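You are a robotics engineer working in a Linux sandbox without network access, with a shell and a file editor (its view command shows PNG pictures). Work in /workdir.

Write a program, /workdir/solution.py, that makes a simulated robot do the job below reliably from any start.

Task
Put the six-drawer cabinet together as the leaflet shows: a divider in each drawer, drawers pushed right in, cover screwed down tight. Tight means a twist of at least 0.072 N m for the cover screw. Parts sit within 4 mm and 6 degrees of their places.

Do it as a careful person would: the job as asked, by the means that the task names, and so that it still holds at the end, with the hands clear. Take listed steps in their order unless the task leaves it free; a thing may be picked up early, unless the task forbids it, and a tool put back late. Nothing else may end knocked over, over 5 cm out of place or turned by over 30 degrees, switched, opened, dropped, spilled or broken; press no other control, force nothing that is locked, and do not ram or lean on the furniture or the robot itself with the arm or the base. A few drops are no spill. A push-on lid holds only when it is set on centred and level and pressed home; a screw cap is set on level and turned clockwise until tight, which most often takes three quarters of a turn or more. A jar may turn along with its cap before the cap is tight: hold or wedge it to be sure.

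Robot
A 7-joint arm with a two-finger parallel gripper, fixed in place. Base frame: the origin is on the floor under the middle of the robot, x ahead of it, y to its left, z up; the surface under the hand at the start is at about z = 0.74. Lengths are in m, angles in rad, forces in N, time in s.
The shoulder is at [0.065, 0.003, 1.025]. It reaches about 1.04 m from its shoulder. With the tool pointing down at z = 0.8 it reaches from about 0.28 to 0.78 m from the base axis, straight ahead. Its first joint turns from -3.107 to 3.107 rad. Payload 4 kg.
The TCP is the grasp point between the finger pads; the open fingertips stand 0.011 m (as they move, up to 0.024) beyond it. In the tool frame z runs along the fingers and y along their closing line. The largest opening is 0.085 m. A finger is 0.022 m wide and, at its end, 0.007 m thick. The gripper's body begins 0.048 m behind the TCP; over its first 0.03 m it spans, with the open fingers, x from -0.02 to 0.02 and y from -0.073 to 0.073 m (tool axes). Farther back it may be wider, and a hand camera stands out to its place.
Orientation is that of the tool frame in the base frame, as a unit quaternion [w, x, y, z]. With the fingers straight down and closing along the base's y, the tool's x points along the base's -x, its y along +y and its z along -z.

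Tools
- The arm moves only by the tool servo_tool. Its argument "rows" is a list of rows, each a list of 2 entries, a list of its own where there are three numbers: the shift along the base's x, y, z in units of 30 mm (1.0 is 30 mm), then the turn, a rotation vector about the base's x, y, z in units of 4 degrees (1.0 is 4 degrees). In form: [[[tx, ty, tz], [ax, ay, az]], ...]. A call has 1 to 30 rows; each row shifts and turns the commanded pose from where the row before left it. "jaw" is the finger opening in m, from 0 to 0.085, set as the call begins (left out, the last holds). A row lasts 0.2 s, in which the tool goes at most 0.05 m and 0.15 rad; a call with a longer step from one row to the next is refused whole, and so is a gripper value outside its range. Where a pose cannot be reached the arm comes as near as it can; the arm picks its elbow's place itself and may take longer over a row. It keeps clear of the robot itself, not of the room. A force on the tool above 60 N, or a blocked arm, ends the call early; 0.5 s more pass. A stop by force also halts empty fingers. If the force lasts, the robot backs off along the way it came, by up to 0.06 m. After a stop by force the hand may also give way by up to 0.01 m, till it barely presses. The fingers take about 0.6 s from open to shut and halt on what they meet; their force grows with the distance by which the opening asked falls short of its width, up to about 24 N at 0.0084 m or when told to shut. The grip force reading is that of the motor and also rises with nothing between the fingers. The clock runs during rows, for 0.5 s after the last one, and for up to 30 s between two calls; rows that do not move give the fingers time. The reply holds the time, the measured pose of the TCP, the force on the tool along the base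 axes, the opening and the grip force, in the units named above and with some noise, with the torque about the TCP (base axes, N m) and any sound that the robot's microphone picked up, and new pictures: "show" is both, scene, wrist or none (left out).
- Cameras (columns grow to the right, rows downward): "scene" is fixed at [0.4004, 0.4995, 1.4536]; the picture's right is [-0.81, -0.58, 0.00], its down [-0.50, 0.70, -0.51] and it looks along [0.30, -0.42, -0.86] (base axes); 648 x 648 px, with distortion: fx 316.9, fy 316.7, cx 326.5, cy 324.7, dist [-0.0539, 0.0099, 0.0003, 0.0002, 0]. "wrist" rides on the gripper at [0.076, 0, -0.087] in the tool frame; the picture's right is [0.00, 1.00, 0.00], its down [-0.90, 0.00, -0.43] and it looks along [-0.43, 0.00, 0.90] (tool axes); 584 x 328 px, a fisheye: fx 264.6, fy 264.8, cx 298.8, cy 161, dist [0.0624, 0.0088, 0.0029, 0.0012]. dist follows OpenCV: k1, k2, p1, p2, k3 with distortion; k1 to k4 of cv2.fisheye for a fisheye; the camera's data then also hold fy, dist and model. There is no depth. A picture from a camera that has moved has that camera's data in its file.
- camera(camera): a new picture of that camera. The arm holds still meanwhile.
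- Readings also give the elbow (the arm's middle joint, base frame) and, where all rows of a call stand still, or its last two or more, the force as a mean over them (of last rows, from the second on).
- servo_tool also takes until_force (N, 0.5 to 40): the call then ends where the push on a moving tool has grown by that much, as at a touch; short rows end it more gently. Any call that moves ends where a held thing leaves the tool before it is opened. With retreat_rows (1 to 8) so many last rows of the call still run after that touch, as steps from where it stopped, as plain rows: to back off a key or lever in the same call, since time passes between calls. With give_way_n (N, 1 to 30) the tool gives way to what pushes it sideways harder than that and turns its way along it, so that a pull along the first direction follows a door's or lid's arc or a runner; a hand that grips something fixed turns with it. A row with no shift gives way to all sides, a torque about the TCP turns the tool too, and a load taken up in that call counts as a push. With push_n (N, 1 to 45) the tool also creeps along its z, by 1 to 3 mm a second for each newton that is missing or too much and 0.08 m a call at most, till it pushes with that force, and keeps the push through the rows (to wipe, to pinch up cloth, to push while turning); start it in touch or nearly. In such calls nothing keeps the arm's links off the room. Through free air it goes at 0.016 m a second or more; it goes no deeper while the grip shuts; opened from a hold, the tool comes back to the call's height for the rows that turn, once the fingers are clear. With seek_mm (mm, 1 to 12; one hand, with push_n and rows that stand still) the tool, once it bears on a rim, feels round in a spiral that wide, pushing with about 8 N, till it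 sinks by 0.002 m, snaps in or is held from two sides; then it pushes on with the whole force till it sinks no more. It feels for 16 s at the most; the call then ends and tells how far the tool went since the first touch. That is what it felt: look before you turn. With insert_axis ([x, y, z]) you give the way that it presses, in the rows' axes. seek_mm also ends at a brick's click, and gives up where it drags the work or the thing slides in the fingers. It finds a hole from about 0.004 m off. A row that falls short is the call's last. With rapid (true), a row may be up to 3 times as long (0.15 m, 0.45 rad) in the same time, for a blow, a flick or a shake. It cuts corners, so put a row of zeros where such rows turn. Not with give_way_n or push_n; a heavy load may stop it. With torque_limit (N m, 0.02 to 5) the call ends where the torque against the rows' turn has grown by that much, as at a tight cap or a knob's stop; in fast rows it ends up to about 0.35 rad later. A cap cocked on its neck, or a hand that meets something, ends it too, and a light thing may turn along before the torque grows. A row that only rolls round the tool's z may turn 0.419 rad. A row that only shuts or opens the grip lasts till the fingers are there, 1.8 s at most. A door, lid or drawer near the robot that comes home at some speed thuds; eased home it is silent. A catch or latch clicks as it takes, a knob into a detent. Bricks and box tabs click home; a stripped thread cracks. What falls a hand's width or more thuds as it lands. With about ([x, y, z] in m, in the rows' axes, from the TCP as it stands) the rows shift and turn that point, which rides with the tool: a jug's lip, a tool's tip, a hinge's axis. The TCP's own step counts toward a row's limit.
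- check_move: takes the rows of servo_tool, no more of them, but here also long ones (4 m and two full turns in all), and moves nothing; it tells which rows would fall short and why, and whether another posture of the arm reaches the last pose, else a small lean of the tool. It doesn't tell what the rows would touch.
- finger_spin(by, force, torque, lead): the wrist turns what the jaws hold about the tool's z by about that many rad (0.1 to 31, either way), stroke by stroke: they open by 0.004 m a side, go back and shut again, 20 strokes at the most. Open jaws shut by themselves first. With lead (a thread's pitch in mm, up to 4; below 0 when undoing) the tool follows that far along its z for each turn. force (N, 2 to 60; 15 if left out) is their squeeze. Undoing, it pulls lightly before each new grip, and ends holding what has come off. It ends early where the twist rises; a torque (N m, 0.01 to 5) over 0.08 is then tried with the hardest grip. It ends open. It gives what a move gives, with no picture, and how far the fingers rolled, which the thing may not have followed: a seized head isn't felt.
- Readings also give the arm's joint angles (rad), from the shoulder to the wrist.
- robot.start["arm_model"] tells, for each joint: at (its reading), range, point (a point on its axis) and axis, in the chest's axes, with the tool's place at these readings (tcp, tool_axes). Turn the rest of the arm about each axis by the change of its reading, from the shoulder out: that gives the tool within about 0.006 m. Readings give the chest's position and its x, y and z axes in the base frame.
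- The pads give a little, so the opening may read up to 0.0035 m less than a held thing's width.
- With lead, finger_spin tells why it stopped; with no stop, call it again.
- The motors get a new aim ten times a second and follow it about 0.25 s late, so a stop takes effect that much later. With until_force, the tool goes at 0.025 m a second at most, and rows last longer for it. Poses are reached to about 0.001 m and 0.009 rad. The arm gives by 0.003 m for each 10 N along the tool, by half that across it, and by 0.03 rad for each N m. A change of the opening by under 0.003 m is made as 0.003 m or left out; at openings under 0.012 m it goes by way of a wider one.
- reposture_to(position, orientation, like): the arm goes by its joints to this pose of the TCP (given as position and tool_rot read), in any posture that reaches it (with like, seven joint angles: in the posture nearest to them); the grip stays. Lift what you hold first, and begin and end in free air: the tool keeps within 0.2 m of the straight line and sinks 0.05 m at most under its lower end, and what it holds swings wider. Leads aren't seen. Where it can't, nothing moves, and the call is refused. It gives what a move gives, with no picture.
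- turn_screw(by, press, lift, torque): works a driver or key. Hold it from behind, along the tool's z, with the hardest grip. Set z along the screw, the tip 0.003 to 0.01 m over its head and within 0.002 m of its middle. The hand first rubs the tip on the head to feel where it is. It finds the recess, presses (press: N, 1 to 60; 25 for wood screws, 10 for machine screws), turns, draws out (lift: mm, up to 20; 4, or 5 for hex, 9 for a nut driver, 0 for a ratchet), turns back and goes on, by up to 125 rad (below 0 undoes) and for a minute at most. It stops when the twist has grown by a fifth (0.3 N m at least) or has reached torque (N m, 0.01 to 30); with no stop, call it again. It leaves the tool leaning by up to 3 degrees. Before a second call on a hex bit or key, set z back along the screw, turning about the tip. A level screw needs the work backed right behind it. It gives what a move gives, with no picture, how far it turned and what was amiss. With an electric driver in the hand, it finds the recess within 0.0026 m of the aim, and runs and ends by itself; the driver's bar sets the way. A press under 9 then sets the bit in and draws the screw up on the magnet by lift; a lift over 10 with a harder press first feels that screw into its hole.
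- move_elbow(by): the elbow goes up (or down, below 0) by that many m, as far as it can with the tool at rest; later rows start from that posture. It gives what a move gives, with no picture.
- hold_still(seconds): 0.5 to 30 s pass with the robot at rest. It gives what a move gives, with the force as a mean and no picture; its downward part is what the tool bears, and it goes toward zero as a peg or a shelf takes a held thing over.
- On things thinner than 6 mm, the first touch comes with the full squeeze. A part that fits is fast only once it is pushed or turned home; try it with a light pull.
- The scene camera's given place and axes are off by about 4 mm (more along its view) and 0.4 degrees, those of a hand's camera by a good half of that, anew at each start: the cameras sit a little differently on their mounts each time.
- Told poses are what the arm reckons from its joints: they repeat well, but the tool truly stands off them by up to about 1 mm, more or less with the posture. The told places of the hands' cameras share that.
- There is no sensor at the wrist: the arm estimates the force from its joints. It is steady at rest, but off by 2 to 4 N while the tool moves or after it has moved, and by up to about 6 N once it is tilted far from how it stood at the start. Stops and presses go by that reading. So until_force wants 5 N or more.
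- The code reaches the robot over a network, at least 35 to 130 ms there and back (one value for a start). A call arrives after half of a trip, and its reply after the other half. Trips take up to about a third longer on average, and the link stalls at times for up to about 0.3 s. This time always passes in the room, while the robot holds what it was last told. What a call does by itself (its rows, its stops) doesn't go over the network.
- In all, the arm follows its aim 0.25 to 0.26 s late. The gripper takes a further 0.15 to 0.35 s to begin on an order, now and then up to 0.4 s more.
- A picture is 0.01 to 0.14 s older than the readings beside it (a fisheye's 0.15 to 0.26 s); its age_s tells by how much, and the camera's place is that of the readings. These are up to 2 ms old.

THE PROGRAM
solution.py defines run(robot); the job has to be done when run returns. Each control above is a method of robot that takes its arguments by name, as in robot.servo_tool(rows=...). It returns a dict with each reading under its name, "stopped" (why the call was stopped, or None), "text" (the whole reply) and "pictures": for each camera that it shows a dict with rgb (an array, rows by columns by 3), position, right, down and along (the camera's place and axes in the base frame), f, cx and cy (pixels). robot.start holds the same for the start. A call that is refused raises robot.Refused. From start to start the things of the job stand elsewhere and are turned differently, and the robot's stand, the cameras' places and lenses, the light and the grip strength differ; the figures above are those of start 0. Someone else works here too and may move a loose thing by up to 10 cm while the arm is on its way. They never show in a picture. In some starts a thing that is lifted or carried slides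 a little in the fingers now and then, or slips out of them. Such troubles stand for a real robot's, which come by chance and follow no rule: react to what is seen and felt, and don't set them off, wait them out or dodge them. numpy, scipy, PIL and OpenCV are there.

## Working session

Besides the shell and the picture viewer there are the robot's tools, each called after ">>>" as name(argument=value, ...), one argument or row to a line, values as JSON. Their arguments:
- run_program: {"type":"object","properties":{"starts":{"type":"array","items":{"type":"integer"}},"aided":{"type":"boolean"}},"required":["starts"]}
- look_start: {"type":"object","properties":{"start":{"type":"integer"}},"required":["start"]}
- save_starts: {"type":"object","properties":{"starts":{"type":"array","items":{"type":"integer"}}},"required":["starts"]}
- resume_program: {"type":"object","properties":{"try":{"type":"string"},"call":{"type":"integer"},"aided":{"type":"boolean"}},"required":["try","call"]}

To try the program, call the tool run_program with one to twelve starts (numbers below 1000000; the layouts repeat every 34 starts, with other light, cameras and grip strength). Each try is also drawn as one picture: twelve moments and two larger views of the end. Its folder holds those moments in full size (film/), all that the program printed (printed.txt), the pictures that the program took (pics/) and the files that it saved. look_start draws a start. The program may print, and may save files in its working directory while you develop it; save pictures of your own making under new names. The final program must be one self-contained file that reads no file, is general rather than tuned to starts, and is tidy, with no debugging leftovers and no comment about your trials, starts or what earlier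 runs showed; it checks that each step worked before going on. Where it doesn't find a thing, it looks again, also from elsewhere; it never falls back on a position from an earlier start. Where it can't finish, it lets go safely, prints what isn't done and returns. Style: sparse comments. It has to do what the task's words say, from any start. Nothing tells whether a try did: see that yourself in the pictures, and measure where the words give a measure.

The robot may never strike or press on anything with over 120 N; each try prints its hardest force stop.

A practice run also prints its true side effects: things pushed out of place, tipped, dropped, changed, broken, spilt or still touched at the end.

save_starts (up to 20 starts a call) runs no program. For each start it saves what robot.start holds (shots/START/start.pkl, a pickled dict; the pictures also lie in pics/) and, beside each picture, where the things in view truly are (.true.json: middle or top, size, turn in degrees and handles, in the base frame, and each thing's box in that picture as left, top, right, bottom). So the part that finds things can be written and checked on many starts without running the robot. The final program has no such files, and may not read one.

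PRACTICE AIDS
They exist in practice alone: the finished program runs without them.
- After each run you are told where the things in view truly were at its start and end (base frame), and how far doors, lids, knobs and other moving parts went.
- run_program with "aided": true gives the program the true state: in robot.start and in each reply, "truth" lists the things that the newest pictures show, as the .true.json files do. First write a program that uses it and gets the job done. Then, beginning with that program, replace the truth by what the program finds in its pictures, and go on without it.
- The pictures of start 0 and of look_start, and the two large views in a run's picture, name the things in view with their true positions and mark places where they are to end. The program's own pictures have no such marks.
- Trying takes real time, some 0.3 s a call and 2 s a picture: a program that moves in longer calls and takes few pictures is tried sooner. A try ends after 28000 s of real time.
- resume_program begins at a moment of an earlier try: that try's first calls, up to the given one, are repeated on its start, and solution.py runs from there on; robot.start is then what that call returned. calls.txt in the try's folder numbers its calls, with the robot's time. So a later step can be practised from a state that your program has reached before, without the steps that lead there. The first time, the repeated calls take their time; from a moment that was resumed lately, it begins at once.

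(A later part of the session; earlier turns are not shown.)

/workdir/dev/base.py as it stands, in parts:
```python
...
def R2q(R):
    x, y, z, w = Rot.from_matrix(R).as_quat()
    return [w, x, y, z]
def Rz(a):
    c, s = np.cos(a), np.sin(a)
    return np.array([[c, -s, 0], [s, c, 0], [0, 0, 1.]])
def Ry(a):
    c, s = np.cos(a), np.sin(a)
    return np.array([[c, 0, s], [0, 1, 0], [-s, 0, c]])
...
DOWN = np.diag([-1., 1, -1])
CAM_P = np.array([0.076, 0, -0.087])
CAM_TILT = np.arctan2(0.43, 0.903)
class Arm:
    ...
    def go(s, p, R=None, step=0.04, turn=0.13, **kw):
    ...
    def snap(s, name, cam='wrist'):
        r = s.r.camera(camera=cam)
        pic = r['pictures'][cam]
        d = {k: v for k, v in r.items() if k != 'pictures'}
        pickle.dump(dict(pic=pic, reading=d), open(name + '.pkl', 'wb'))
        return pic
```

View /workdir/v/a.png

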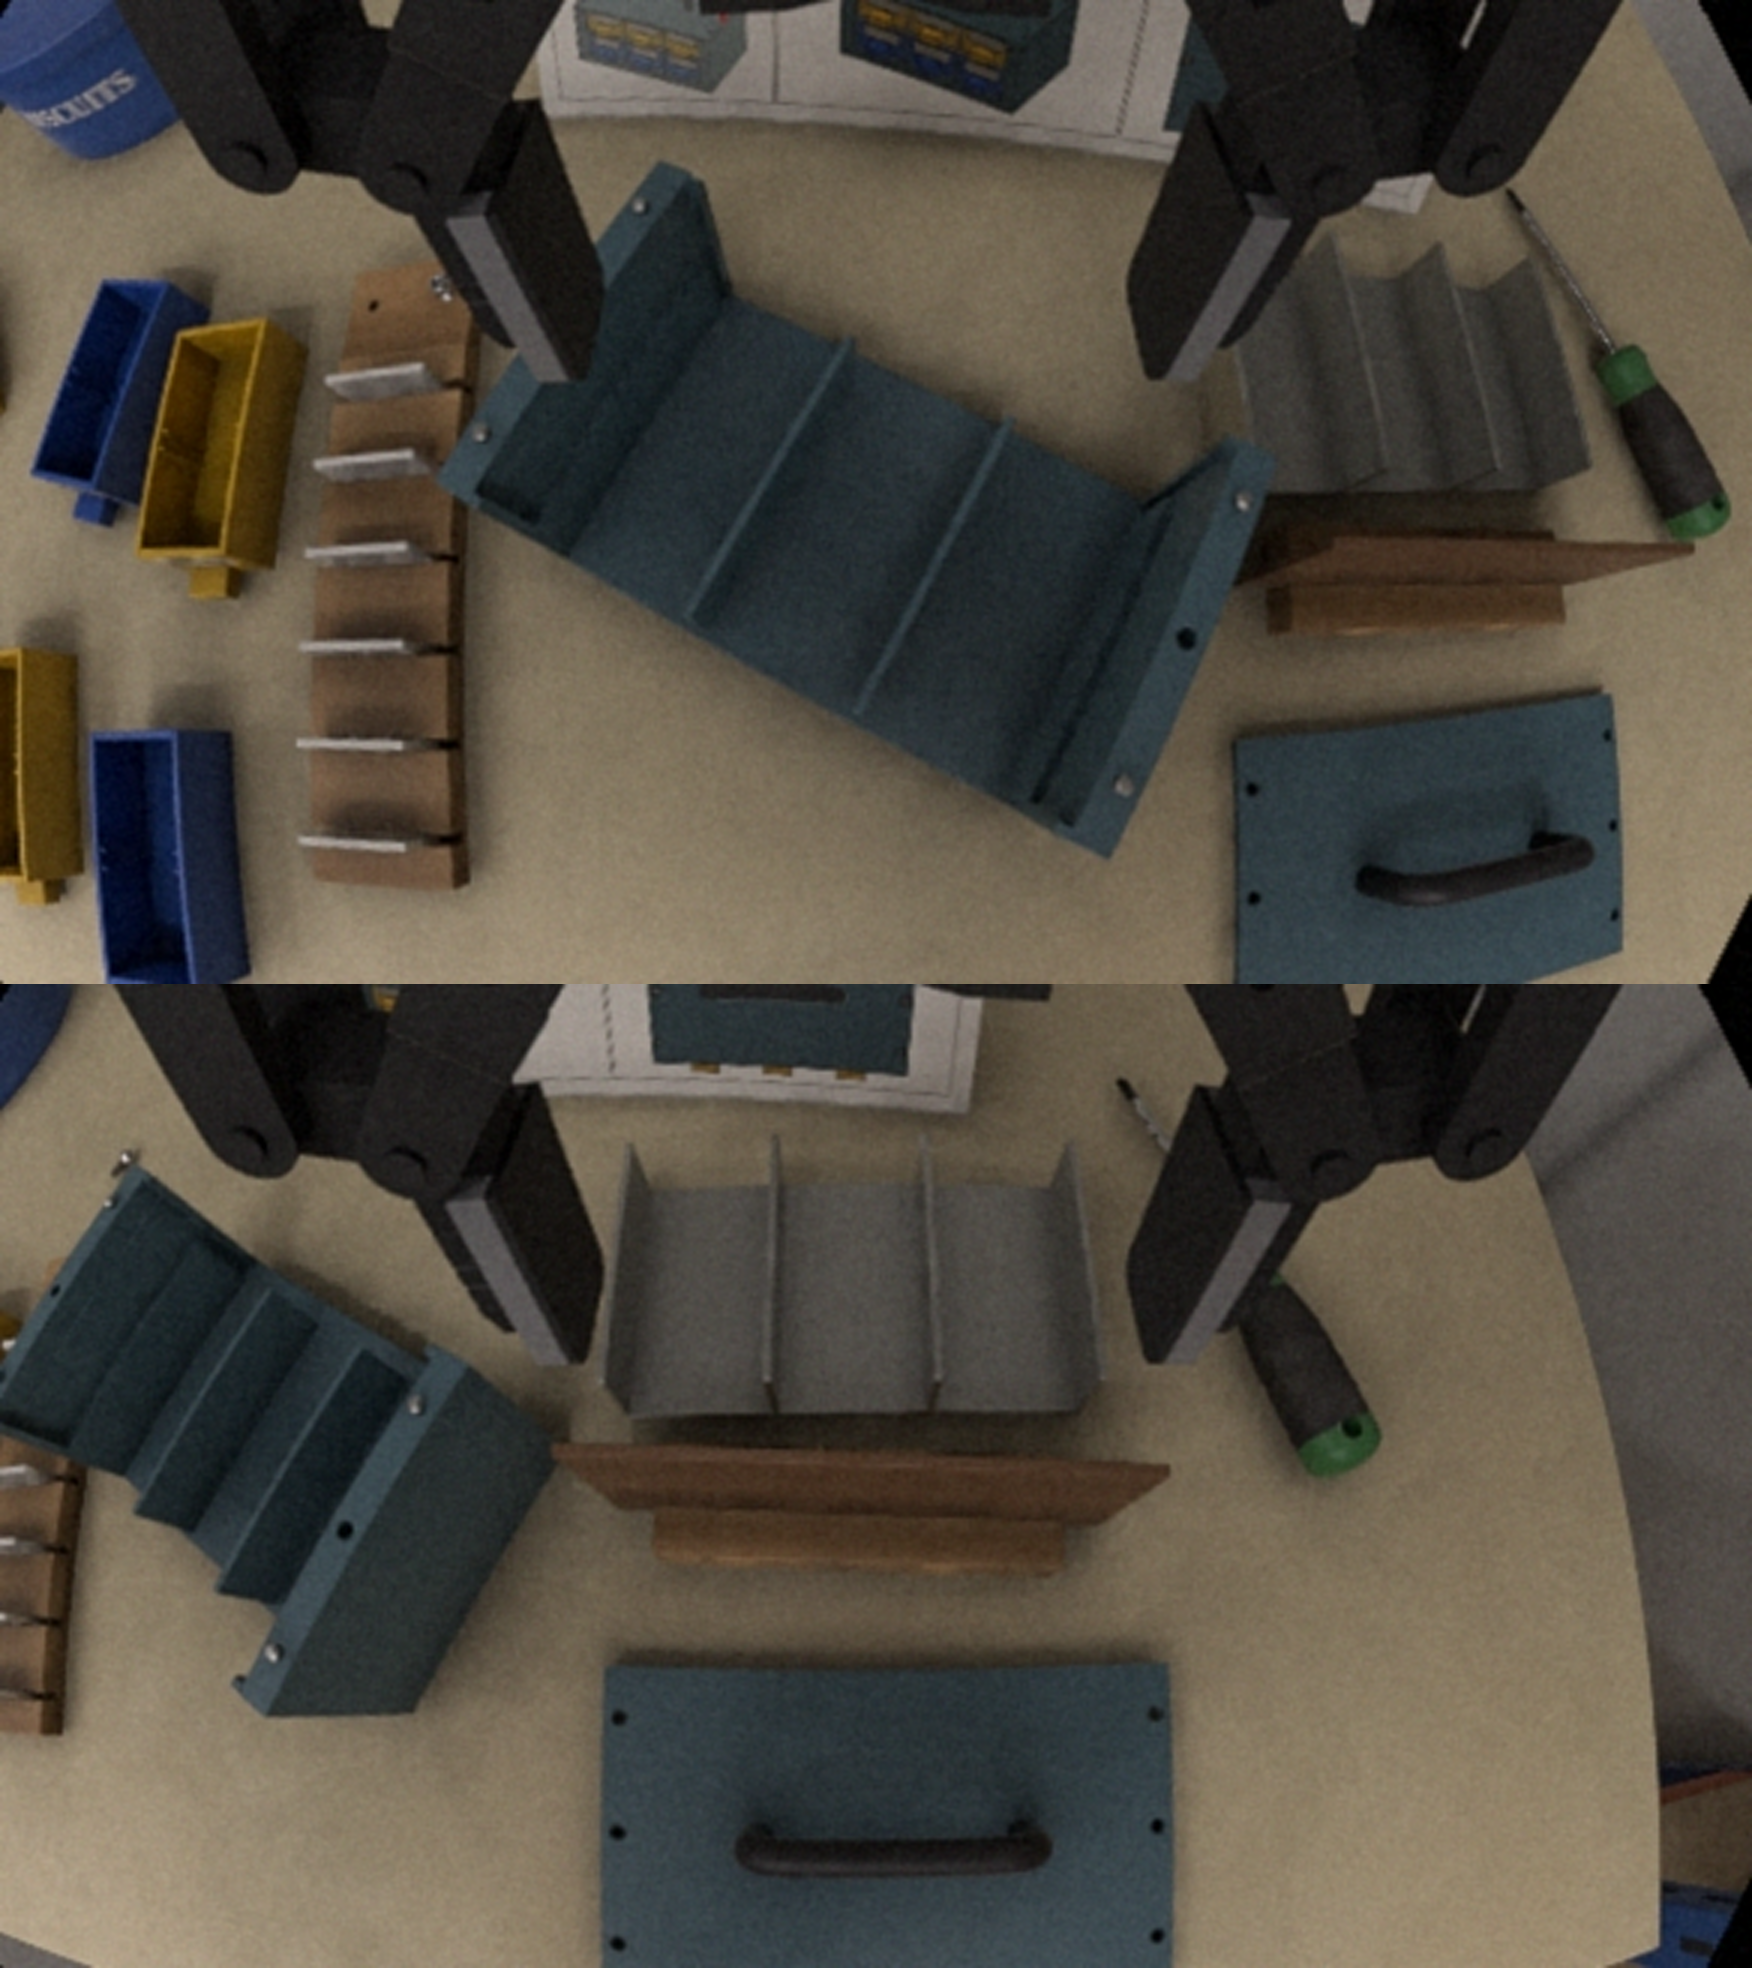

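View /workdir/v/b.png

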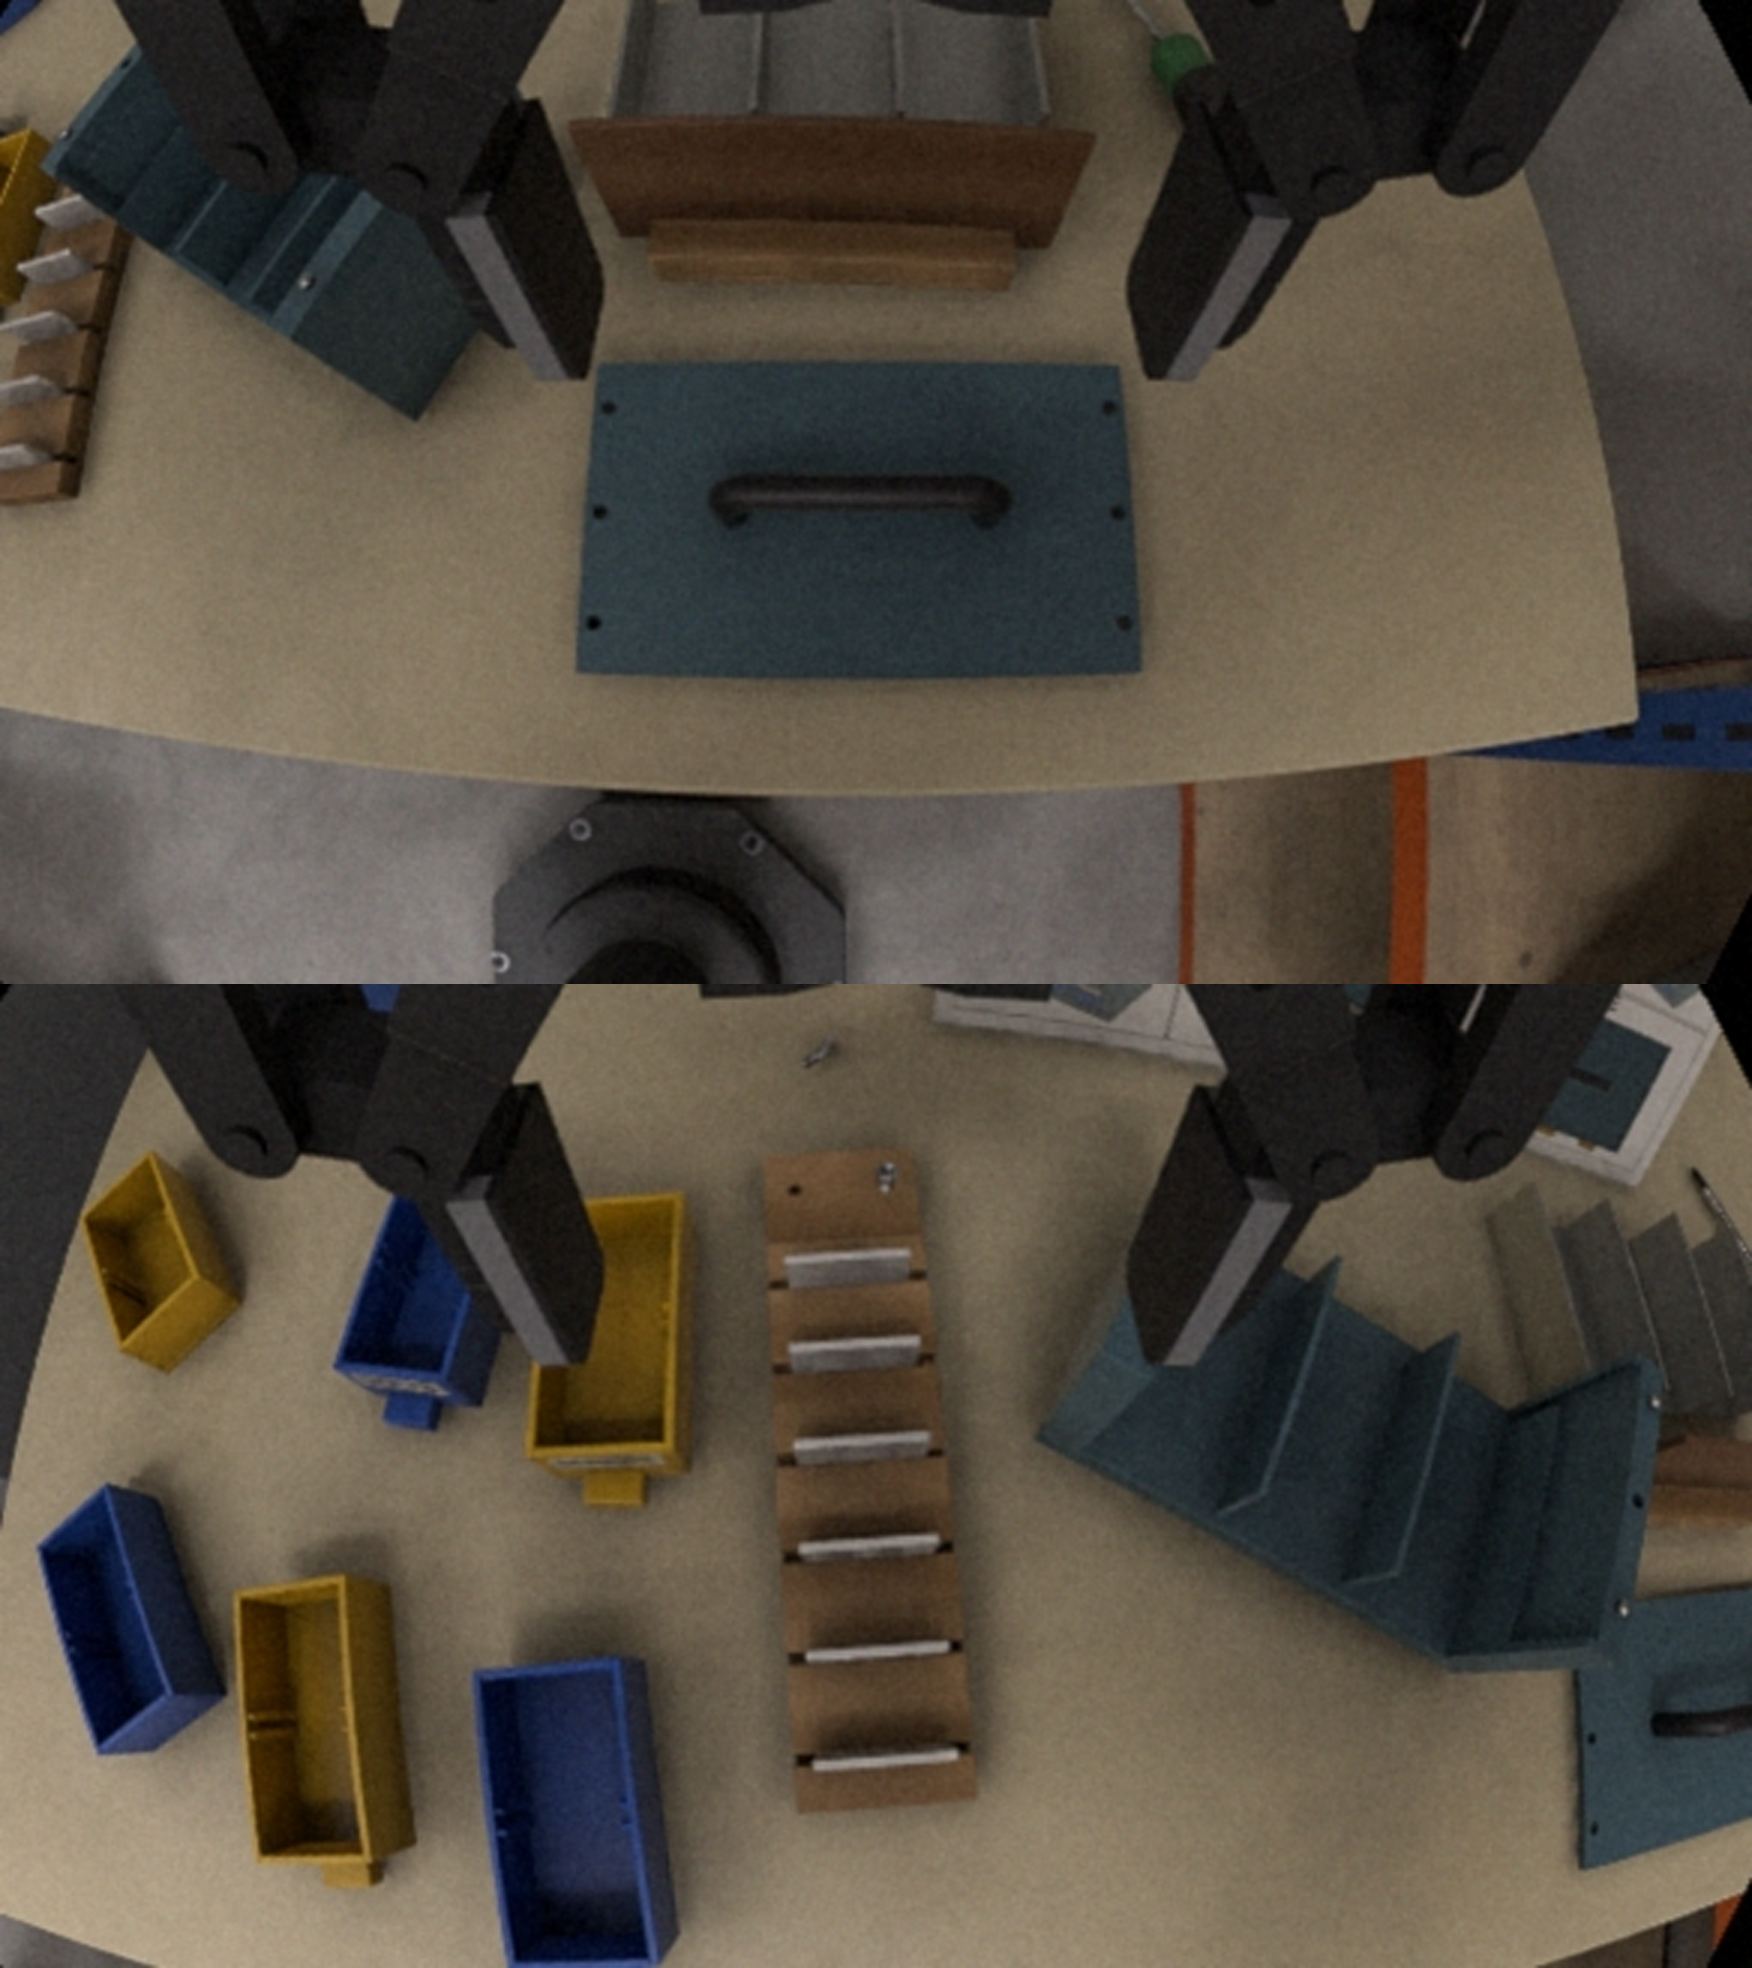

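```bash
cd /workdir; cat > dev/kin.py <<'E'

class Kin:
    def __init__(s, start):
        m = start['arm_model']
        C = np.array(start['chest axes']).T; o = np.array(start['chest position'])
        s.q0 = np.array(m['at']); s.lim = np.array(m['range'])
        s.pt = np.array(m['point']) @ C.T + o
        s.ax = np.array(m['axis']) @ C.T; s.ax /= np.linalg.norm(s.ax, axis=1, keepdims=True)
        s.tcp = C @ m['tcp'] + o; s.Rt = C @ np.array(m['tool_axes']).T
    def fk(s, q):
        R, t = np.eye(3), np.zeros(3); ax, pt = [], []
        for i in range(7):
            ax.append(R @ s.ax[i]); pt.append(R @ s.pt[i] + t)
            Q = Rot.from_rotvec(s.ax[i] * (q[i] - s.q0[i])).as_matrix()
            t = t + R @ (s.pt[i] - Q @ s.pt[i]); R = R @ Q
        p = R @ s.tcp + t; ax = np.array(ax)
        return p, R @ s.Rt, np.vstack([np.cross(ax, p - np.array(pt)).T, ax.T])
    def ik(s, p, R):
        az = np.arctan2(p[1], p[0] - 0.06)
        yaw = np.arctan2(-R[0, 1], R[1, 1])
        q = np.array([az, 0.6, 0, 1.4, 0, 1.1, (yaw - az + 2 * np.pi) % (2 * np.pi) - np.pi])
        free = [0, 1, 3, 4, 5, 6]
        for _ in range(60):
            a, A, J = s.fk(q)
            e = np.r_[p - a, Rot.from_matrix(R @ A.T).as_rotvec()]
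            if np.abs(e).max() < 1e-4: break
            J = J[:, free]
            d = np.linalg.solve(J.T @ J + 1e-4 * np.eye(6), J.T @ e)
            q[free] += d * min(1, 0.4 / np.abs(d).max())
        q[6] = (q[6] + np.pi) % (2 * np.pi) - np.pi
        return q, np.abs(e).max()
E
cat dev/base.py dev/kin.py > /tmp/t.py; cat >> /tmp/t.py <<'E'
np.set_printoptions(precision=3,suppress=True)
d=pickle.load(open('shots/0/start.pkl','rb')); k=Kin(d)
for s in (1,5,13):
    e=pickle.load(open(f'shots/{s}/start.pkl','rb')); p,R,_=k.fk(e['joint angles']); print(p,e['position'],R.round(3).tolist())
for p in ([0.3,0,0.8],[0.5,0,0.8],[0.7,0,0.8],[0.8,0,0.8],[0.8,0,0.9],[0.8,0,1.0],[0.766,0.534,0.77],[0.766,0.534,0.9],[0.709,0.558,0.8],[0.81,-0.27,0.8],[0.81,-0.27,0.9],[0.816,0.307,0.8]):
    for yaw in (np.pi,np.pi/2):
        print(p,yaw,k.ik(np.array(p),Rz(yaw)@DOWN))
E
python3 /tmp/t.py
```

```text
[ 0.447 -0.307  1.037] [0.4476, -0.3072, 1.0375] [[-1.0, -0.004, -0.0], [-0.004, 1.0, 0.004], [0.0, 0.004, -1.0]]
[0.367 0.269 1.081] [0.3663, 0.2695, 1.0811] [[-1.0, 0.001, -0.001], [0.001, 1.0, -0.001], [0.001, -0.001, -1.0]]
[0.256 0.382 1.085] [0.2559, 0.382, 1.0845] [[-1.0, -0.0, 0.0], [-0.0, 1.0, 0.001], [-0.0, 0.001, -1.0]]
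[0.3, 0, 0.8] 3.141592653589793 (array([-0.004,  0.392,  0.   ,  2.495,  0.001,  0.255,  0.004]), np.float64(6.577940589447273e-07))
[0.3, 0, 0.8] 1.5707963267948966 (array([-0.004,  0.392,  0.   ,  2.495,  0.001,  0.255, -1.567]), np.float64(6.580454802174174e-07))
[0.5, 0, 0.8] 3.141592653589793 (array([-0.002,  0.643,  0.   ,  1.859,  0.   ,  0.64 ,  0.002]), np.float64(9.87099767951749e-06))
[0.5, 0, 0.8] 1.5707963267948966 (array([-0.002,  0.643,  0.   ,  1.859,  0.   ,  0.64 , -1.568]), np.float64(9.878480535352452e-06))
[0.7, 0, 0.8] 3.141592653589793 (array([-0.001,  1.014,  0.   ,  1.009,  0.   ,  1.118,  0.002]), np.float64(1.644529466826583e-05))
[0.7, 0, 0.8] 1.5707963267948966 (array([-0.001,  1.014,  0.   ,  1.009,  0.   ,  1.118, -1.569]), np.float64(1.643619111213468e-05))
[0.8, 0, 0.8] 3.141592653589793 (array([-0.001,  1.357,  0.   ,  0.235, -0.   ,  1.548,  0.002]), np.float64(0.008940250240759173))
[0.8, 0, 0.8] 1.5707963267948966 (array([-0.001,  1.458,  0.   , -0.004, -0.   ,  1.687, -1.569]), np.float64(0.01791620373798153))
[0.8, 0, 0.9] 3.141592653589793 (array([-0.001,  1.412,  0.   , -0.2  , -0.   ,  1.929,  0.002]), np.float64(0.029981726500299066))
[0.8, 0, 0.9] 1.5707963267948966 (array([-0.001,  1.412,  0.   , -0.2  , -0.   ,  1.929, -1.569]), np.float64(0.029970196195535093))
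[0.8, 0, 1.0] 3.141592653589793 (array([-0.001,  1.289,  0.   , -0.2  , -0.   ,  2.051,  0.002]), np.float64(0.056756715586901874))
[0.8, 0, 1.0] 1.5707963267948966 (array([-0.001,  1.289,  0.   , -0.2  , -0.   ,  2.051, -1.569]), np.float64(0.05674594073225603))
[0.766, 0.534, 0.77] 3.141592653589793 (array([ 0.647,  1.594,  0.   , -0.2  , -0.   ,  1.742, -0.646]), np.float64(0.1226546925765235))
[0.766, 0.534, 0.77] 1.5707963267948966 (array([ 0.647,  1.594,  0.   , -0.2  , -0.   ,  1.742, -2.217]), np.float64(0.12266224392803038))
[0.766, 0.534, 0.9] 3.141592653589793 (array([ 0.647,  1.45 ,  0.   , -0.2  , -0.   ,  1.886, -0.646]), np.float64(0.13375972726018226))
[0.766, 0.534, 0.9] 1.5707963267948966 (array([ 0.647,  1.45 ,  0.   , -0.2  , -0.   ,  1.886, -2.217]), np.float64(0.1337665488212858))
[0.709, 0.558, 0.8] 3.141592653589793 (array([ 0.709,  1.557,  0.   , -0.2  , -0.   ,  1.78 , -0.709]), np.float64(0.09623777577704118))
[0.709, 0.558, 0.8] 1.5707963267948966 (array([ 0.709,  1.557,  0.   , -0.2  , -0.   ,  1.78 , -2.28 ]), np.float64(0.09624697970739715))
[0.81, -0.27, 0.8] 3.141592653589793 (array([-0.347,  1.55 ,  0.   , -0.2  , -0.   ,  1.789,  0.347]), np.float64(0.06490595230452523))
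[0.81, -0.27, 0.8] 1.5707963267948966 (array([-0.347,  1.55 ,  0.   , -0.2  , -0.   ,  1.789, -1.224]), np.float64(0.06488345520267491))
[0.81, -0.27, 0.9] 3.141592653589793 (array([-0.347,  1.428,  0.   , -0.2  , -0.   ,  1.911,  0.347]), np.float64(0.0786829692819826))
[0.81, -0.27, 0.9] 1.5707963267948966 (array([-0.347,  1.428,  0.   , -0.2  , -0.   ,  1.911, -1.224]), np.float64(0.07866151112197306))
[0.816, 0.307, 0.8] 3.141592653589793 (array([ 0.385,  1.553,  0.   , -0.2  , -0.   ,  1.786, -0.384]), np.float64(0.08116313281743481))
[0.816, 0.307, 0.8] 1.5707963267948966 (array([ 0.385,  1.553,  0.   , -0.2  , -0.   ,  1.786, -1.955]), np.float64(0.08116506974423221))
```

```bash
cd /workdir; cat > dev/base2.py <<'E'
import time
class Arm2(Arm):
    def __init__(s, robot):
        Arm.__init__(s, robot); s.k = Kin(robot.start)
    def post(s, p, R):
        q, e = s.k.ik(np.array(p, float), R)
        s.last = s.r.reposture_to(position=list(map(float,p)), orientation=list(map(float,R2q(R))), like=list(map(float,q)))
        s.p, s.R = np.array(p, float), R
        print('post', np.round(q,3), s.last['text'])
    def to(s, p, R, **kw):
        q1, e = s.k.ik(np.array(p, float), R)
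        if e > 1e-3 or abs(q1[6]) > 3.0 or abs(q1[5]) > 2.0 or q1[3] < 0.15: print('unreach', p, q1, e); return False
        ang = Rot.from_matrix(R @ s.R.T).magnitude()
        if ang > 2.0 or abs(q1[6] - s.last['joint angles'][6]) > 2.5: s.post(p, R)
        else: s.go(p, R, **kw)
        return True
    def view(s, name, target, yaw, tilt, dist):
        # tilt: optical axis from the vertical
        R = Rz(np.radians(yaw)) @ Ry(-(np.radians(tilt) - CAM_TILT)) @ DOWN
        along = R @ np.array([-0.43, 0, 0.903])
        p = np.array(target) - along * dist - R @ CAM_P
        if s.to(p + [0,0,0.0], R):
            s.r.hold_still(seconds=0.5); s.snap(name)
    def up(s, z=0.95):
        s.go([s.p[0], s.p[1], z])
E
cat > dev/e2.py <<'E'
def run(robot):
    a = Arm2(robot)
    a.post([0.5,0.0,1.0], Rz(np.pi)@DOWN)
    a.snap('home')
    f = np.array([0.574,0.001,0.79])
    i=0
    for yaw in (61,151,241,331):
        for tilt,dist in ((5,0.19),(35,0.22)):
            a.view('f%d'%i, f, yaw, tilt, dist); i+=1
    # grooves
    ex = np.array([np.cos(np.radians(-119)),np.sin(np.radians(-119)),0]); ey=np.array([-ex[1],ex[0],0])
    for sx in (-1,1):
        for sy in (-1,1):
            a.view('g%d%d'%(sx>0,sy>0), f+ex*sx*0.087+ey*sy*0.04+[0,0,0.036], 241 if sx>0 else 61, 20, 0.14)
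    a.up()
    d = np.array([0.432,0.274,0.772]); i=0
    for yaw in (98,188,278):
        for tilt,dist in ((5,0.125),(30,0.14)):
            a.view('d%d'%i, d, yaw, tilt, dist); i+=1
    d = np.array([0.456,0.377,0.772]); i=0
    for yaw in (99,189,279):
        for tilt,dist in ((5,0.125),(30,0.14)):
            a.view('y%d'%i, d, yaw, tilt, dist); i+=1
    a.up()
    d = np.array([0.66,0.18,0.76]); i=0
    for yaw in (94,184,274):
        for tilt,dist in ((5,0.125),(35,0.15)):
            a.view('s%d'%i, d, yaw, tilt, dist); i+=1
    d = np.array([0.51,0.176,0.77]); i=0
    for yaw in (94,184):
        for tilt,dist in ((5,0.125),(35,0.15)):
            a.view('r%d'%i, d, yaw, tilt, dist); i+=1
    a.up()
    for nm,d in (('sh',[0.641,-0.222,0.777]),('cv',[0.439,-0.235,0.76]),('bp',[0.552,-0.225,0.80])):
        i=0
        for yaw in (90,180,270):
            for tilt,dist in ((5,0.19),(35,0.2)):
                a.view(nm+'%d'%i, d, yaw, tilt, dist); i+=1
    a.up()
E
cat dev/base.py dev/kin.py dev/base2.py dev/e2.py > solution.py
```

```text
(no output)
```

>>> run_program(
  starts=[0],
)

```text
start 0: the program ran to its end; ended at 292 s after 162 calls; force stops 0; side effects: none; picture: runs/005_start0/film.png
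truly, at the start (base frame, m): cabinet frame middle [0.574, 0.001, 0.786], turned -119.0 degrees; cabinet back panel middle [0.552, -0.225, 0.78], turned -92.0 degrees; cabinet shelf middle [0.641, -0.222, 0.758], turned -89.0 degrees; blue plastic drawer middle [0.432, 0.274, 0.756], turned -82.0 degrees; white divider middle [0.461, 0.172, 0.758], turned -86.0 degrees; blue plastic drawer middle [0.498, 0.492, 0.756], turned 124.0 degrees; white divider middle [0.494, 0.175, 0.758], turned -86.0 degrees; blue plastic drawer middle [0.632, 0.348, 0.756], turned -98.0 degrees; white divider middle [0.528, 0.177, 0.758], turned -86.0 degrees; yellow plastic drawer middle [0.456, 0.377, 0.756], turned -81.0 degrees; white divider middle [0.562, 0.179, 0.758], turned -86.0 degrees; yellow plastic drawer middle [0.602, 0.269, 0.756], turned -88.0 degrees; white divider middle [0.596, 0.182, 0.758], turned -86.0 degrees; yellow plastic drawer middle [0.668, 0.521, 0.756], turned 130.0 degrees; white divider middle [0.63, 0.184, 0.758], turned -86.0 degrees; cabinet cover middle [0.439, -0.235, 0.762], turned -90.0 degrees
truly, at the end (base frame, m): cabinet frame middle [0.6, -0.007, 0.786], turned -136.0 degrees; cabinet back panel middle [0.552, -0.225, 0.78], turned -92.0 degrees; cabinet shelf middle [0.641, -0.222, 0.758], turned -89.0 degrees; blue plastic drawer middle [0.438, 0.296, 0.756], turned -85.0 degrees; white divider middle [0.461, 0.172, 0.758], turned -86.0 degrees; blue plastic drawer middle [0.498, 0.492, 0.756], turned 124.0 degrees; white divider middle [0.494, 0.175, 0.758], turned -86.0 degrees; blue plastic drawer middle [0.632, 0.348, 0.756], turned -98.0 degrees; white divider middle [0.528, 0.177, 0.758], turned -86.0 degrees; yellow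 plastic drawer middle [0.483, 0.403, 0.756], turned -101.0 degrees; white divider middle [0.562, 0.179, 0.758], turned -86.0 degrees; yellow plastic drawer middle [0.609, 0.276, 0.756], turned -100.0 degrees; white divider middle [0.596, 0.182, 0.758], turned -86.0 degrees; yellow plastic drawer middle [0.668, 0.521, 0.756], turned 130.0 degrees; white divider middle [0.63, 0.184, 0.758], turned -86.0 degrees; cabinet cover middle [0.439, -0.235, 0.762], turned -90.0 degrees
0.2113, 0.8411]
tool_rot: [-0.123, -0.696, 0.697, -0.124]
force: [1.1, 0.0, 0.6]
torque: [-0.01, 0.23, -0.02]
width: 0.0851
grasp_force: 0.1
joint angles: [-0.251, 0.525, 0.031, 2.0, 0.593, 0.6, -1.789]
elbow: [0.263, -0.058, 1.3892]
chest position: [0.0, -0.0001, 1.0249]
chest axes: [[1.0, 0.0, 0.0], [0.0, 1.0, 0.0], [0.0, 0.0, 1.0]]
go [ 0.439  -0.2604  0.8506] -> [0.4388, -0.2605, 0.8504] None [-0.944, 0.688, -0.403, 1.628, 0.138, 0.965, -1.038] [-0.2, 0.7, 0.0]
post [-0.764  0.451  0.     2.168 -0.771  0.354  1.471] time: 248.2
position: [0.4144, -0.2357, 0.8416]
tool_rot: [0.0, 0.984, -0.001, 0.177]
force: [0.6, 1.2, 0.8]
torque: [-0.17, 0.26, -0.38]
width: 0.0851
grasp_force: 0.0
joint angles: [-0.801, 0.452, -0.045, 2.164, -0.719, 0.344, 1.421]
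elbow: [0.1839, -0.1361, 1.4029]
chest position: [0.0, -0.0001, 1.0249]
chest axes: [[1.0, 0.0, 0.0], [0.0, 1.0, 0.0], [0.0, 0.0, 1.0]]
go [ 0.4644 -0.235   0.8506] -> [0.464, -0.2358, 0.8506] None [-0.164, 0.726, 0.527, 1.567, -0.281, 1.082, 0.747] [0.5, 1.5, 0.5]
go [ 0.439  -0.2592  0.8412] -> [0.4377, -0.2598, 0.8415] None [-0.824, 0.752, -0.082, 1.518, -0.223, 1.131, 2.45] [-0.4, 0.6, 1.0]
go [ 0.439  -0.2096  0.8506] -> [0.4386, -0.2103, 0.8514] None [-0.288, 0.503, 0.161, 1.923, 0.115, 0.651, 1.902] [1.0, -0.1, -0.1]
post [-0.188  0.639  0.     1.585  0.454  0.9   -1.665] time: 271.7
position: [0.5521, -0.2003, 0.881]
tool_rot: [0.127, 0.696, -0.695, 0.125]
force: [0.3, -0.6, 1.7]
torque: [0.16, 0.13, -0.12]
width: 0.0851
grasp_force: 0.1
joint angles: [-0.15, 0.641, 0.059, 1.585, 0.412, 0.892, -1.63]
elbow: [0.308, -0.043, 1.3621]
chest position: [0.0, -0.0001, 1.0249]
chest axes: [[1.0, 0.0, 0.0], [0.0, 1.0, 0.0], [0.0, 0.0, 1.0]]
go [ 0.552  -0.2504  0.8906] -> [0.5519, -0.2502, 0.8908] None [-0.668, 0.784, -0.227, 1.229, 0.014, 1.225, -1.073] [-0.5, 0.2, -0.7]
go [ 0.5278 -0.225   0.8812] -> [0.5272, -0.2238, 0.8817] None [-1.014, 0.604, -0.672, 1.84, 0.407, 0.515, 0.168] [1.7, 1.3, 1.2]
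go [ 0.5774 -0.225   0.8906] -> [0.5766, -0.2236, 0.8912] None [-0.6, 0.909, -0.525, 1.058, 0.45, 1.44, 0.119] [0.6, 0.5, -0.5]
go [ 0.552  -0.2492  0.8812] -> [0.5506, -0.2486, 0.8816] None [-1.031, 1.086, -1.042, 1.103, 0.534, 1.436, 1.752] [0.1, 1.9, 1.6]
go [ 0.552  -0.1996  0.8906] -> [0.5504, -0.1994, 0.8915] None [-0.777, 0.801, -0.871, 1.491, 0.819, 1.19, 1.295] [1.1, 0.2, 0.7]
go [ 0.552  -0.1996  0.95  ] -> [0.5505, -0.1994, 0.9512] None [-0.791, 0.74, -0.925, 1.398, 0.761, 1.321, 1.361] [0.4, -0.8, 0.4]
```

```bash
cd /workdir; ls runs; cat runs/*5_start0/printed.txt | cut -c1-200 | head -60
```

```text
002_start1
004_start0
005_start0
post [-0.002  0.353  0.     1.576  0.     1.213  0.003] time: 8.0
position: [0.5005, -0.0003, 0.9995]
tool_rot: [-0.001, 1.0, 0.001, -0.003]
force: [0.7, 0.4, 0.3]
torque: [-0.08, 0.14, -0.09]
width: 0.0851
grasp_force: 0.0
joint angles: [0.003, 0.358, 0.01, 1.571, -0.005, 1.218, 0.01]
elbow: [0.2069, -0.0049, 1.4191]
chest position: [0.0, -0.0001, 1.0249]
chest axes: [[1.0, 0.0, 0.0], [0.0, 1.0, 0.0], [0.0, 0.0, 1.0]]
post [ 0.198  0.834  0.     1.22   0.278  1.333 -2.374] time: 15.7
position: [0.585, 0.0223, 0.8713]
tool_rot: [-0.152, -0.5, 0.848, -0.091]
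force: [1.0, -1.0, 2.4]
torque: [0.23, 0.17, 0.05]
width: 0.0851
grasp_force: 0.1
joint angles: [0.227, 0.829, 0.058, 1.229, 0.239, 1.321, -2.347]
elbow: [0.3639, 0.0651, 1.309]
chest position: [0.0, -0.0001, 1.0249]
chest axes: [[1.0, 0.0, 0.0], [0.0, 1.0, 0.0], [0.0, 0.0, 1.0]]
go [ 0.5561 -0.0312  0.897 ] -> [0.556, -0.0312, 0.8978] None [-0.288, 0.562, -0.188, 1.628, -0.075, 0.899, -1.899] [0.3, 0.7, 0.8]
go [0.5528 0.0127 0.8712] -> [0.5522, 0.0133, 0.8712] None [-0.021, 0.499, -0.246, 1.932, 0.691, 0.543, -1.253] [0.2, -0.8, 1.5]
go [ 0.6062 -0.0169  0.897 ] -> [0.606, -0.0165, 0.8979] None [-0.318, 0.86, -0.532, 1.143, 0.309, 1.37, -0.668] [1.4, 1.1, 0.5]
go [ 0.5623 -0.0202  0.8712] -> [0.5609, -0.0206, 0.871] None [-0.88, 0.892, -1.1, 1.709, 0.618, 0.831, 0.721] [1.0, -0.6, -0.1]
go [0.5919 0.0332 0.897 ] -> [0.5911, 0.0332, 0.8977] None [-0.258, 0.873, -0.815, 1.276, 0.703, 1.396, 0.476] [1.6, -0.8, 0.0]
go [ 0.5952 -0.0107  0.8712] -> [0.5947, -0.0112, 0.8713] None [-0.482, 1.211, -1.213, 0.97, 0.791, 1.719, 2.224] [0.7, 0.2, 2.1]
go [0.5418 0.0189 0.897 ] -> [0.5413, 0.0181, 0.897] None [-0.607, 0.848, -1.246, 1.745, 1.045, 1.192, 1.686] [1.1, -0.1, -0.2]
post [ 0.249  0.762  0.     1.334  0.077  1.113 -2.362] time: 54.5
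position: [0.5906, 0.1134, 0.8634]
tool_rot: [-0.041, -0.508, 0.86, -0.024]
force: [-0.4, 1.2, 1.6]
torque: [-0.12, -0.02, 0.05]
width: 0.0851
grasp_force: 0.1
joint angles: [0.26, 0.761, 0.026, 1.335, 0.058, 1.11, -2.344]
elbow: [0.3421, 0.0698, 1.3291]
chest position: [0.0, -0.0001, 1.0249]
chest axes: [[1.0, 0.0, 0.0], [0.0, 1.0, 0.0], [0.0, 0.0, 1.0]]
go [0.6606 0.0747 0.8637] -> [0.6606, 0.074, 0.8637] None [0.175, 0.904, 0.04, 1.037, 0.042, 1.264, -2.239] [0.3, 0.2, -0.4]
post [-0.236  0.501  0.     1.854 -0.133  0.765  1.396] time: 69.3
position: [0.4878, -0.073, 0.8641]
tool_rot: [-0.025, 0.86, 0.508, 0.042]
force: [1.1, 0.5, 0.9]
torque: [-0.13, 0.13, -0.12]
width: 0.0851
grasp_force: 0.0
joint angles: [-0.255, 0.503, -0.023, 1.852, -0.12, 0.766, 1.389]
elbow: [0.254, -0.056, 1.3942]
chest position: [0.0, -0.0001, 1.0249]
chest axes: [[1.0, 0.0, 0.0], [0.0, 1.0, 0.0], [0.0, 0.0, 1.0]]
go [ 0.5574 -0.1115  0.8637] -> [0.5581, -0.1121, 0.8634] None [-0.291, 0.646, -0.016, 1.573, -0.108, 0.908, 1.412] [0.8, 0.4, 0.9]
go [ 0.5574 -0.1115  0.95  ] -> [0.5575, -0.1114, 0.95] None [-0.291, 0.538, -0.017, 1.454, -0.094, 1.129, 1.382] [0.4, 0.5, -0.7]
post [ 0.86   0.858  0.     1.494  0.308  1.052 -2.479] time: 86.0
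position: [0.4283, 0.3038, 0.7881]
tool_rot: [0.115, 0.743, -0.645, 0.135]
force: [0.5, -0.8, 1.0]
torque: [0.26, -0.04, -0.08]
width: 0.0851
```

```bash
cd /workdir; cat > dev/grid.py <<'E'
import sys,pickle,cv2,numpy as np
# grid.py out scale cols x0 y0 x1 y1 gamma files...
out,sc,cols=sys.argv[1],float(sys.argv[2]),int(sys.argv[3]); x0,y0,x1,y1=map(int,sys.argv[4:8]); g=float(sys.argv[8])
ims=[]
for f in sys.argv[9:]:
    im=pickle.load(open(f,'rb'))['pic']['rgb'][:,:,::-1] if f.endswith('pkl') else cv2.imread(f)
    im=im[y0:y1,x0:x1]
    im=np.clip((im/255.)**0.8*g*255,0,255).astype(np.uint8)
    im=cv2.resize(im,None,fx=sc,fy=sc,interpolation=cv2.INTER_CUBIC)
    cv2.putText(im,f.split('/')[-1][:-4],(5,18),0,0.6,(0,0,255),2); ims.append(im)
while len(ims)%cols: ims.append(np.zeros_like(ims[0]))
cv2.imwrite(out,np.vstack([np.hstack(ims[i:i+cols]) for i in range(0,len(ims),cols)]))
E
R=runs/005_start0; ls $R; grep unreach $R/printed.txt; python3 dev/grid.py v/a.png 2 2 80 0 520 280 1.6 $R/f[0-3].pkl $R/g00.pkl $R/g10.pkl
```

```text
bp0.pkl
bp1.pkl
bp2.pkl
bp3.pkl
bp4.pkl
bp5.pkl
calls.txt
cv0.pkl
cv1.pkl
cv2.pkl
cv3.pkl
cv4.pkl
cv5.pkl
d0.pkl
d1.pkl
d2.pkl
d3.pkl
d4.pkl
d5.pkl
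f0.pkl
f1.pkl
f2.pkl
f3.pkl
f4.pkl
f5.pkl
f6.pkl
f7.pkl
film
film.png
g00.pkl
g01.pkl
g10.pkl
g11.pkl
home.pkl
pics
printed.txt
r0.pkl
r1.pkl
r2.pkl
r3.pkl
s0.pkl
s1.pkl
s2.pkl
s3.pkl
s4.pkl
s5.pkl
sh0.pkl
sh1.pkl
sh2.pkl
sh3.pkl
sh4.pkl
sh5.pkl
solution.py
y0.pkl
y1.pkl
y2.pkl
y3.pkl
y4.pkl
y5.pkl
```

View /workdir/v/a.png

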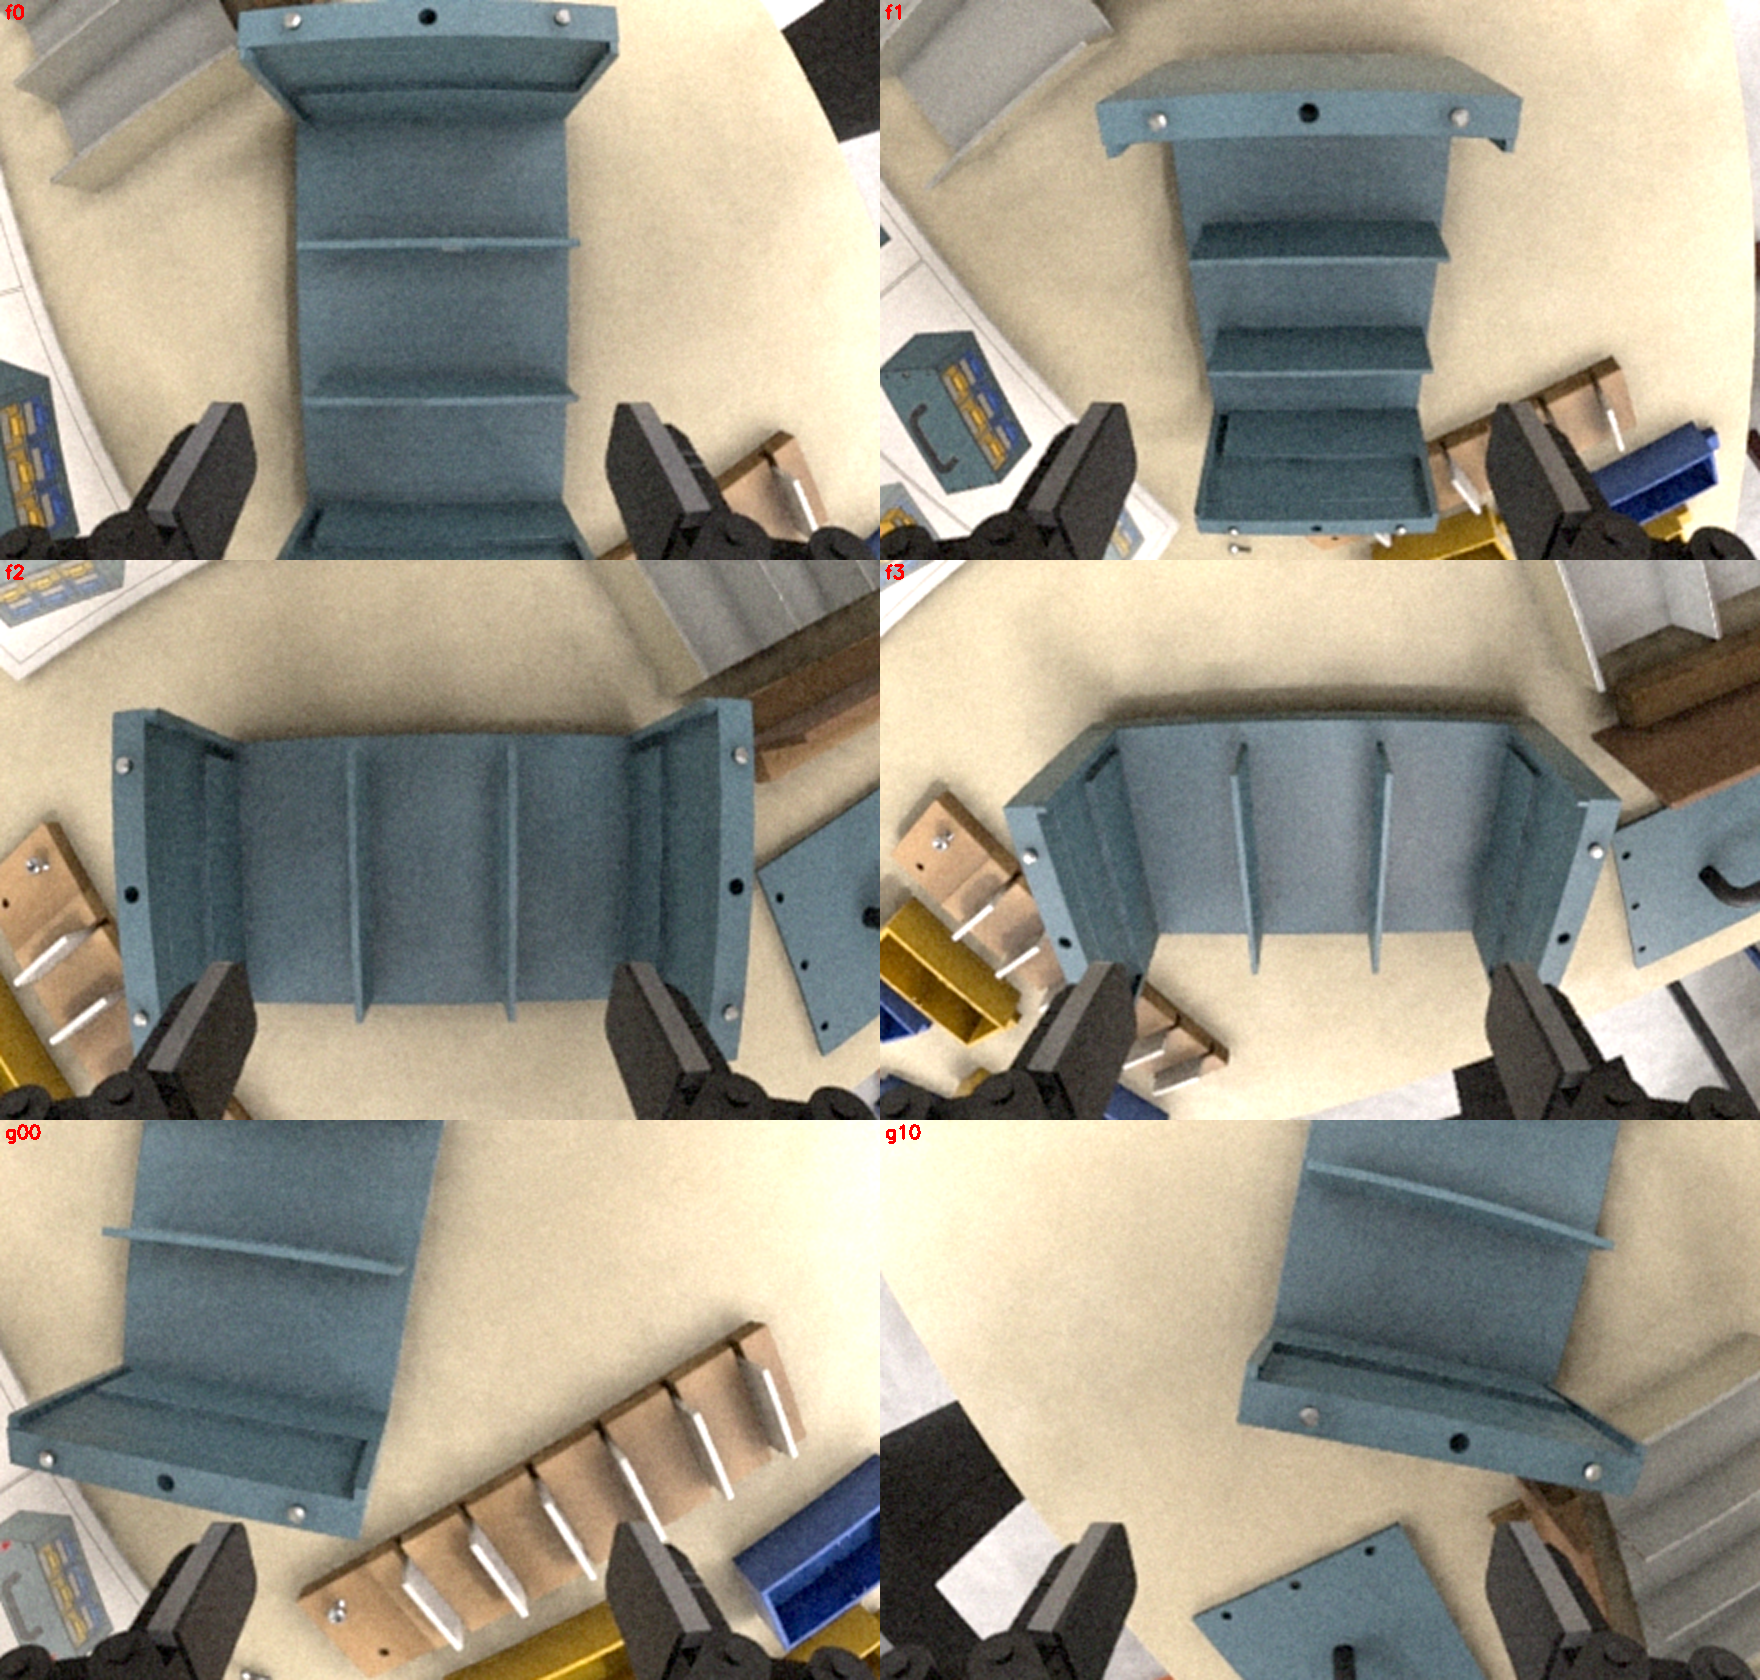

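```bash
cd /workdir; R=runs/005_start0; python3 dev/grid.py v/a.png 2.2 2 100 0 500 270 1.6 $R/d0.pkl $R/d3.pkl $R/y0.pkl $R/y3.pkl $R/y5.pkl $R/r2.pkl;  python3 dev/grid.py v/b.png 2.2 2 100 0 500 270 1.4 $R/s[0-5].pkl
```

```text
(no output)
```

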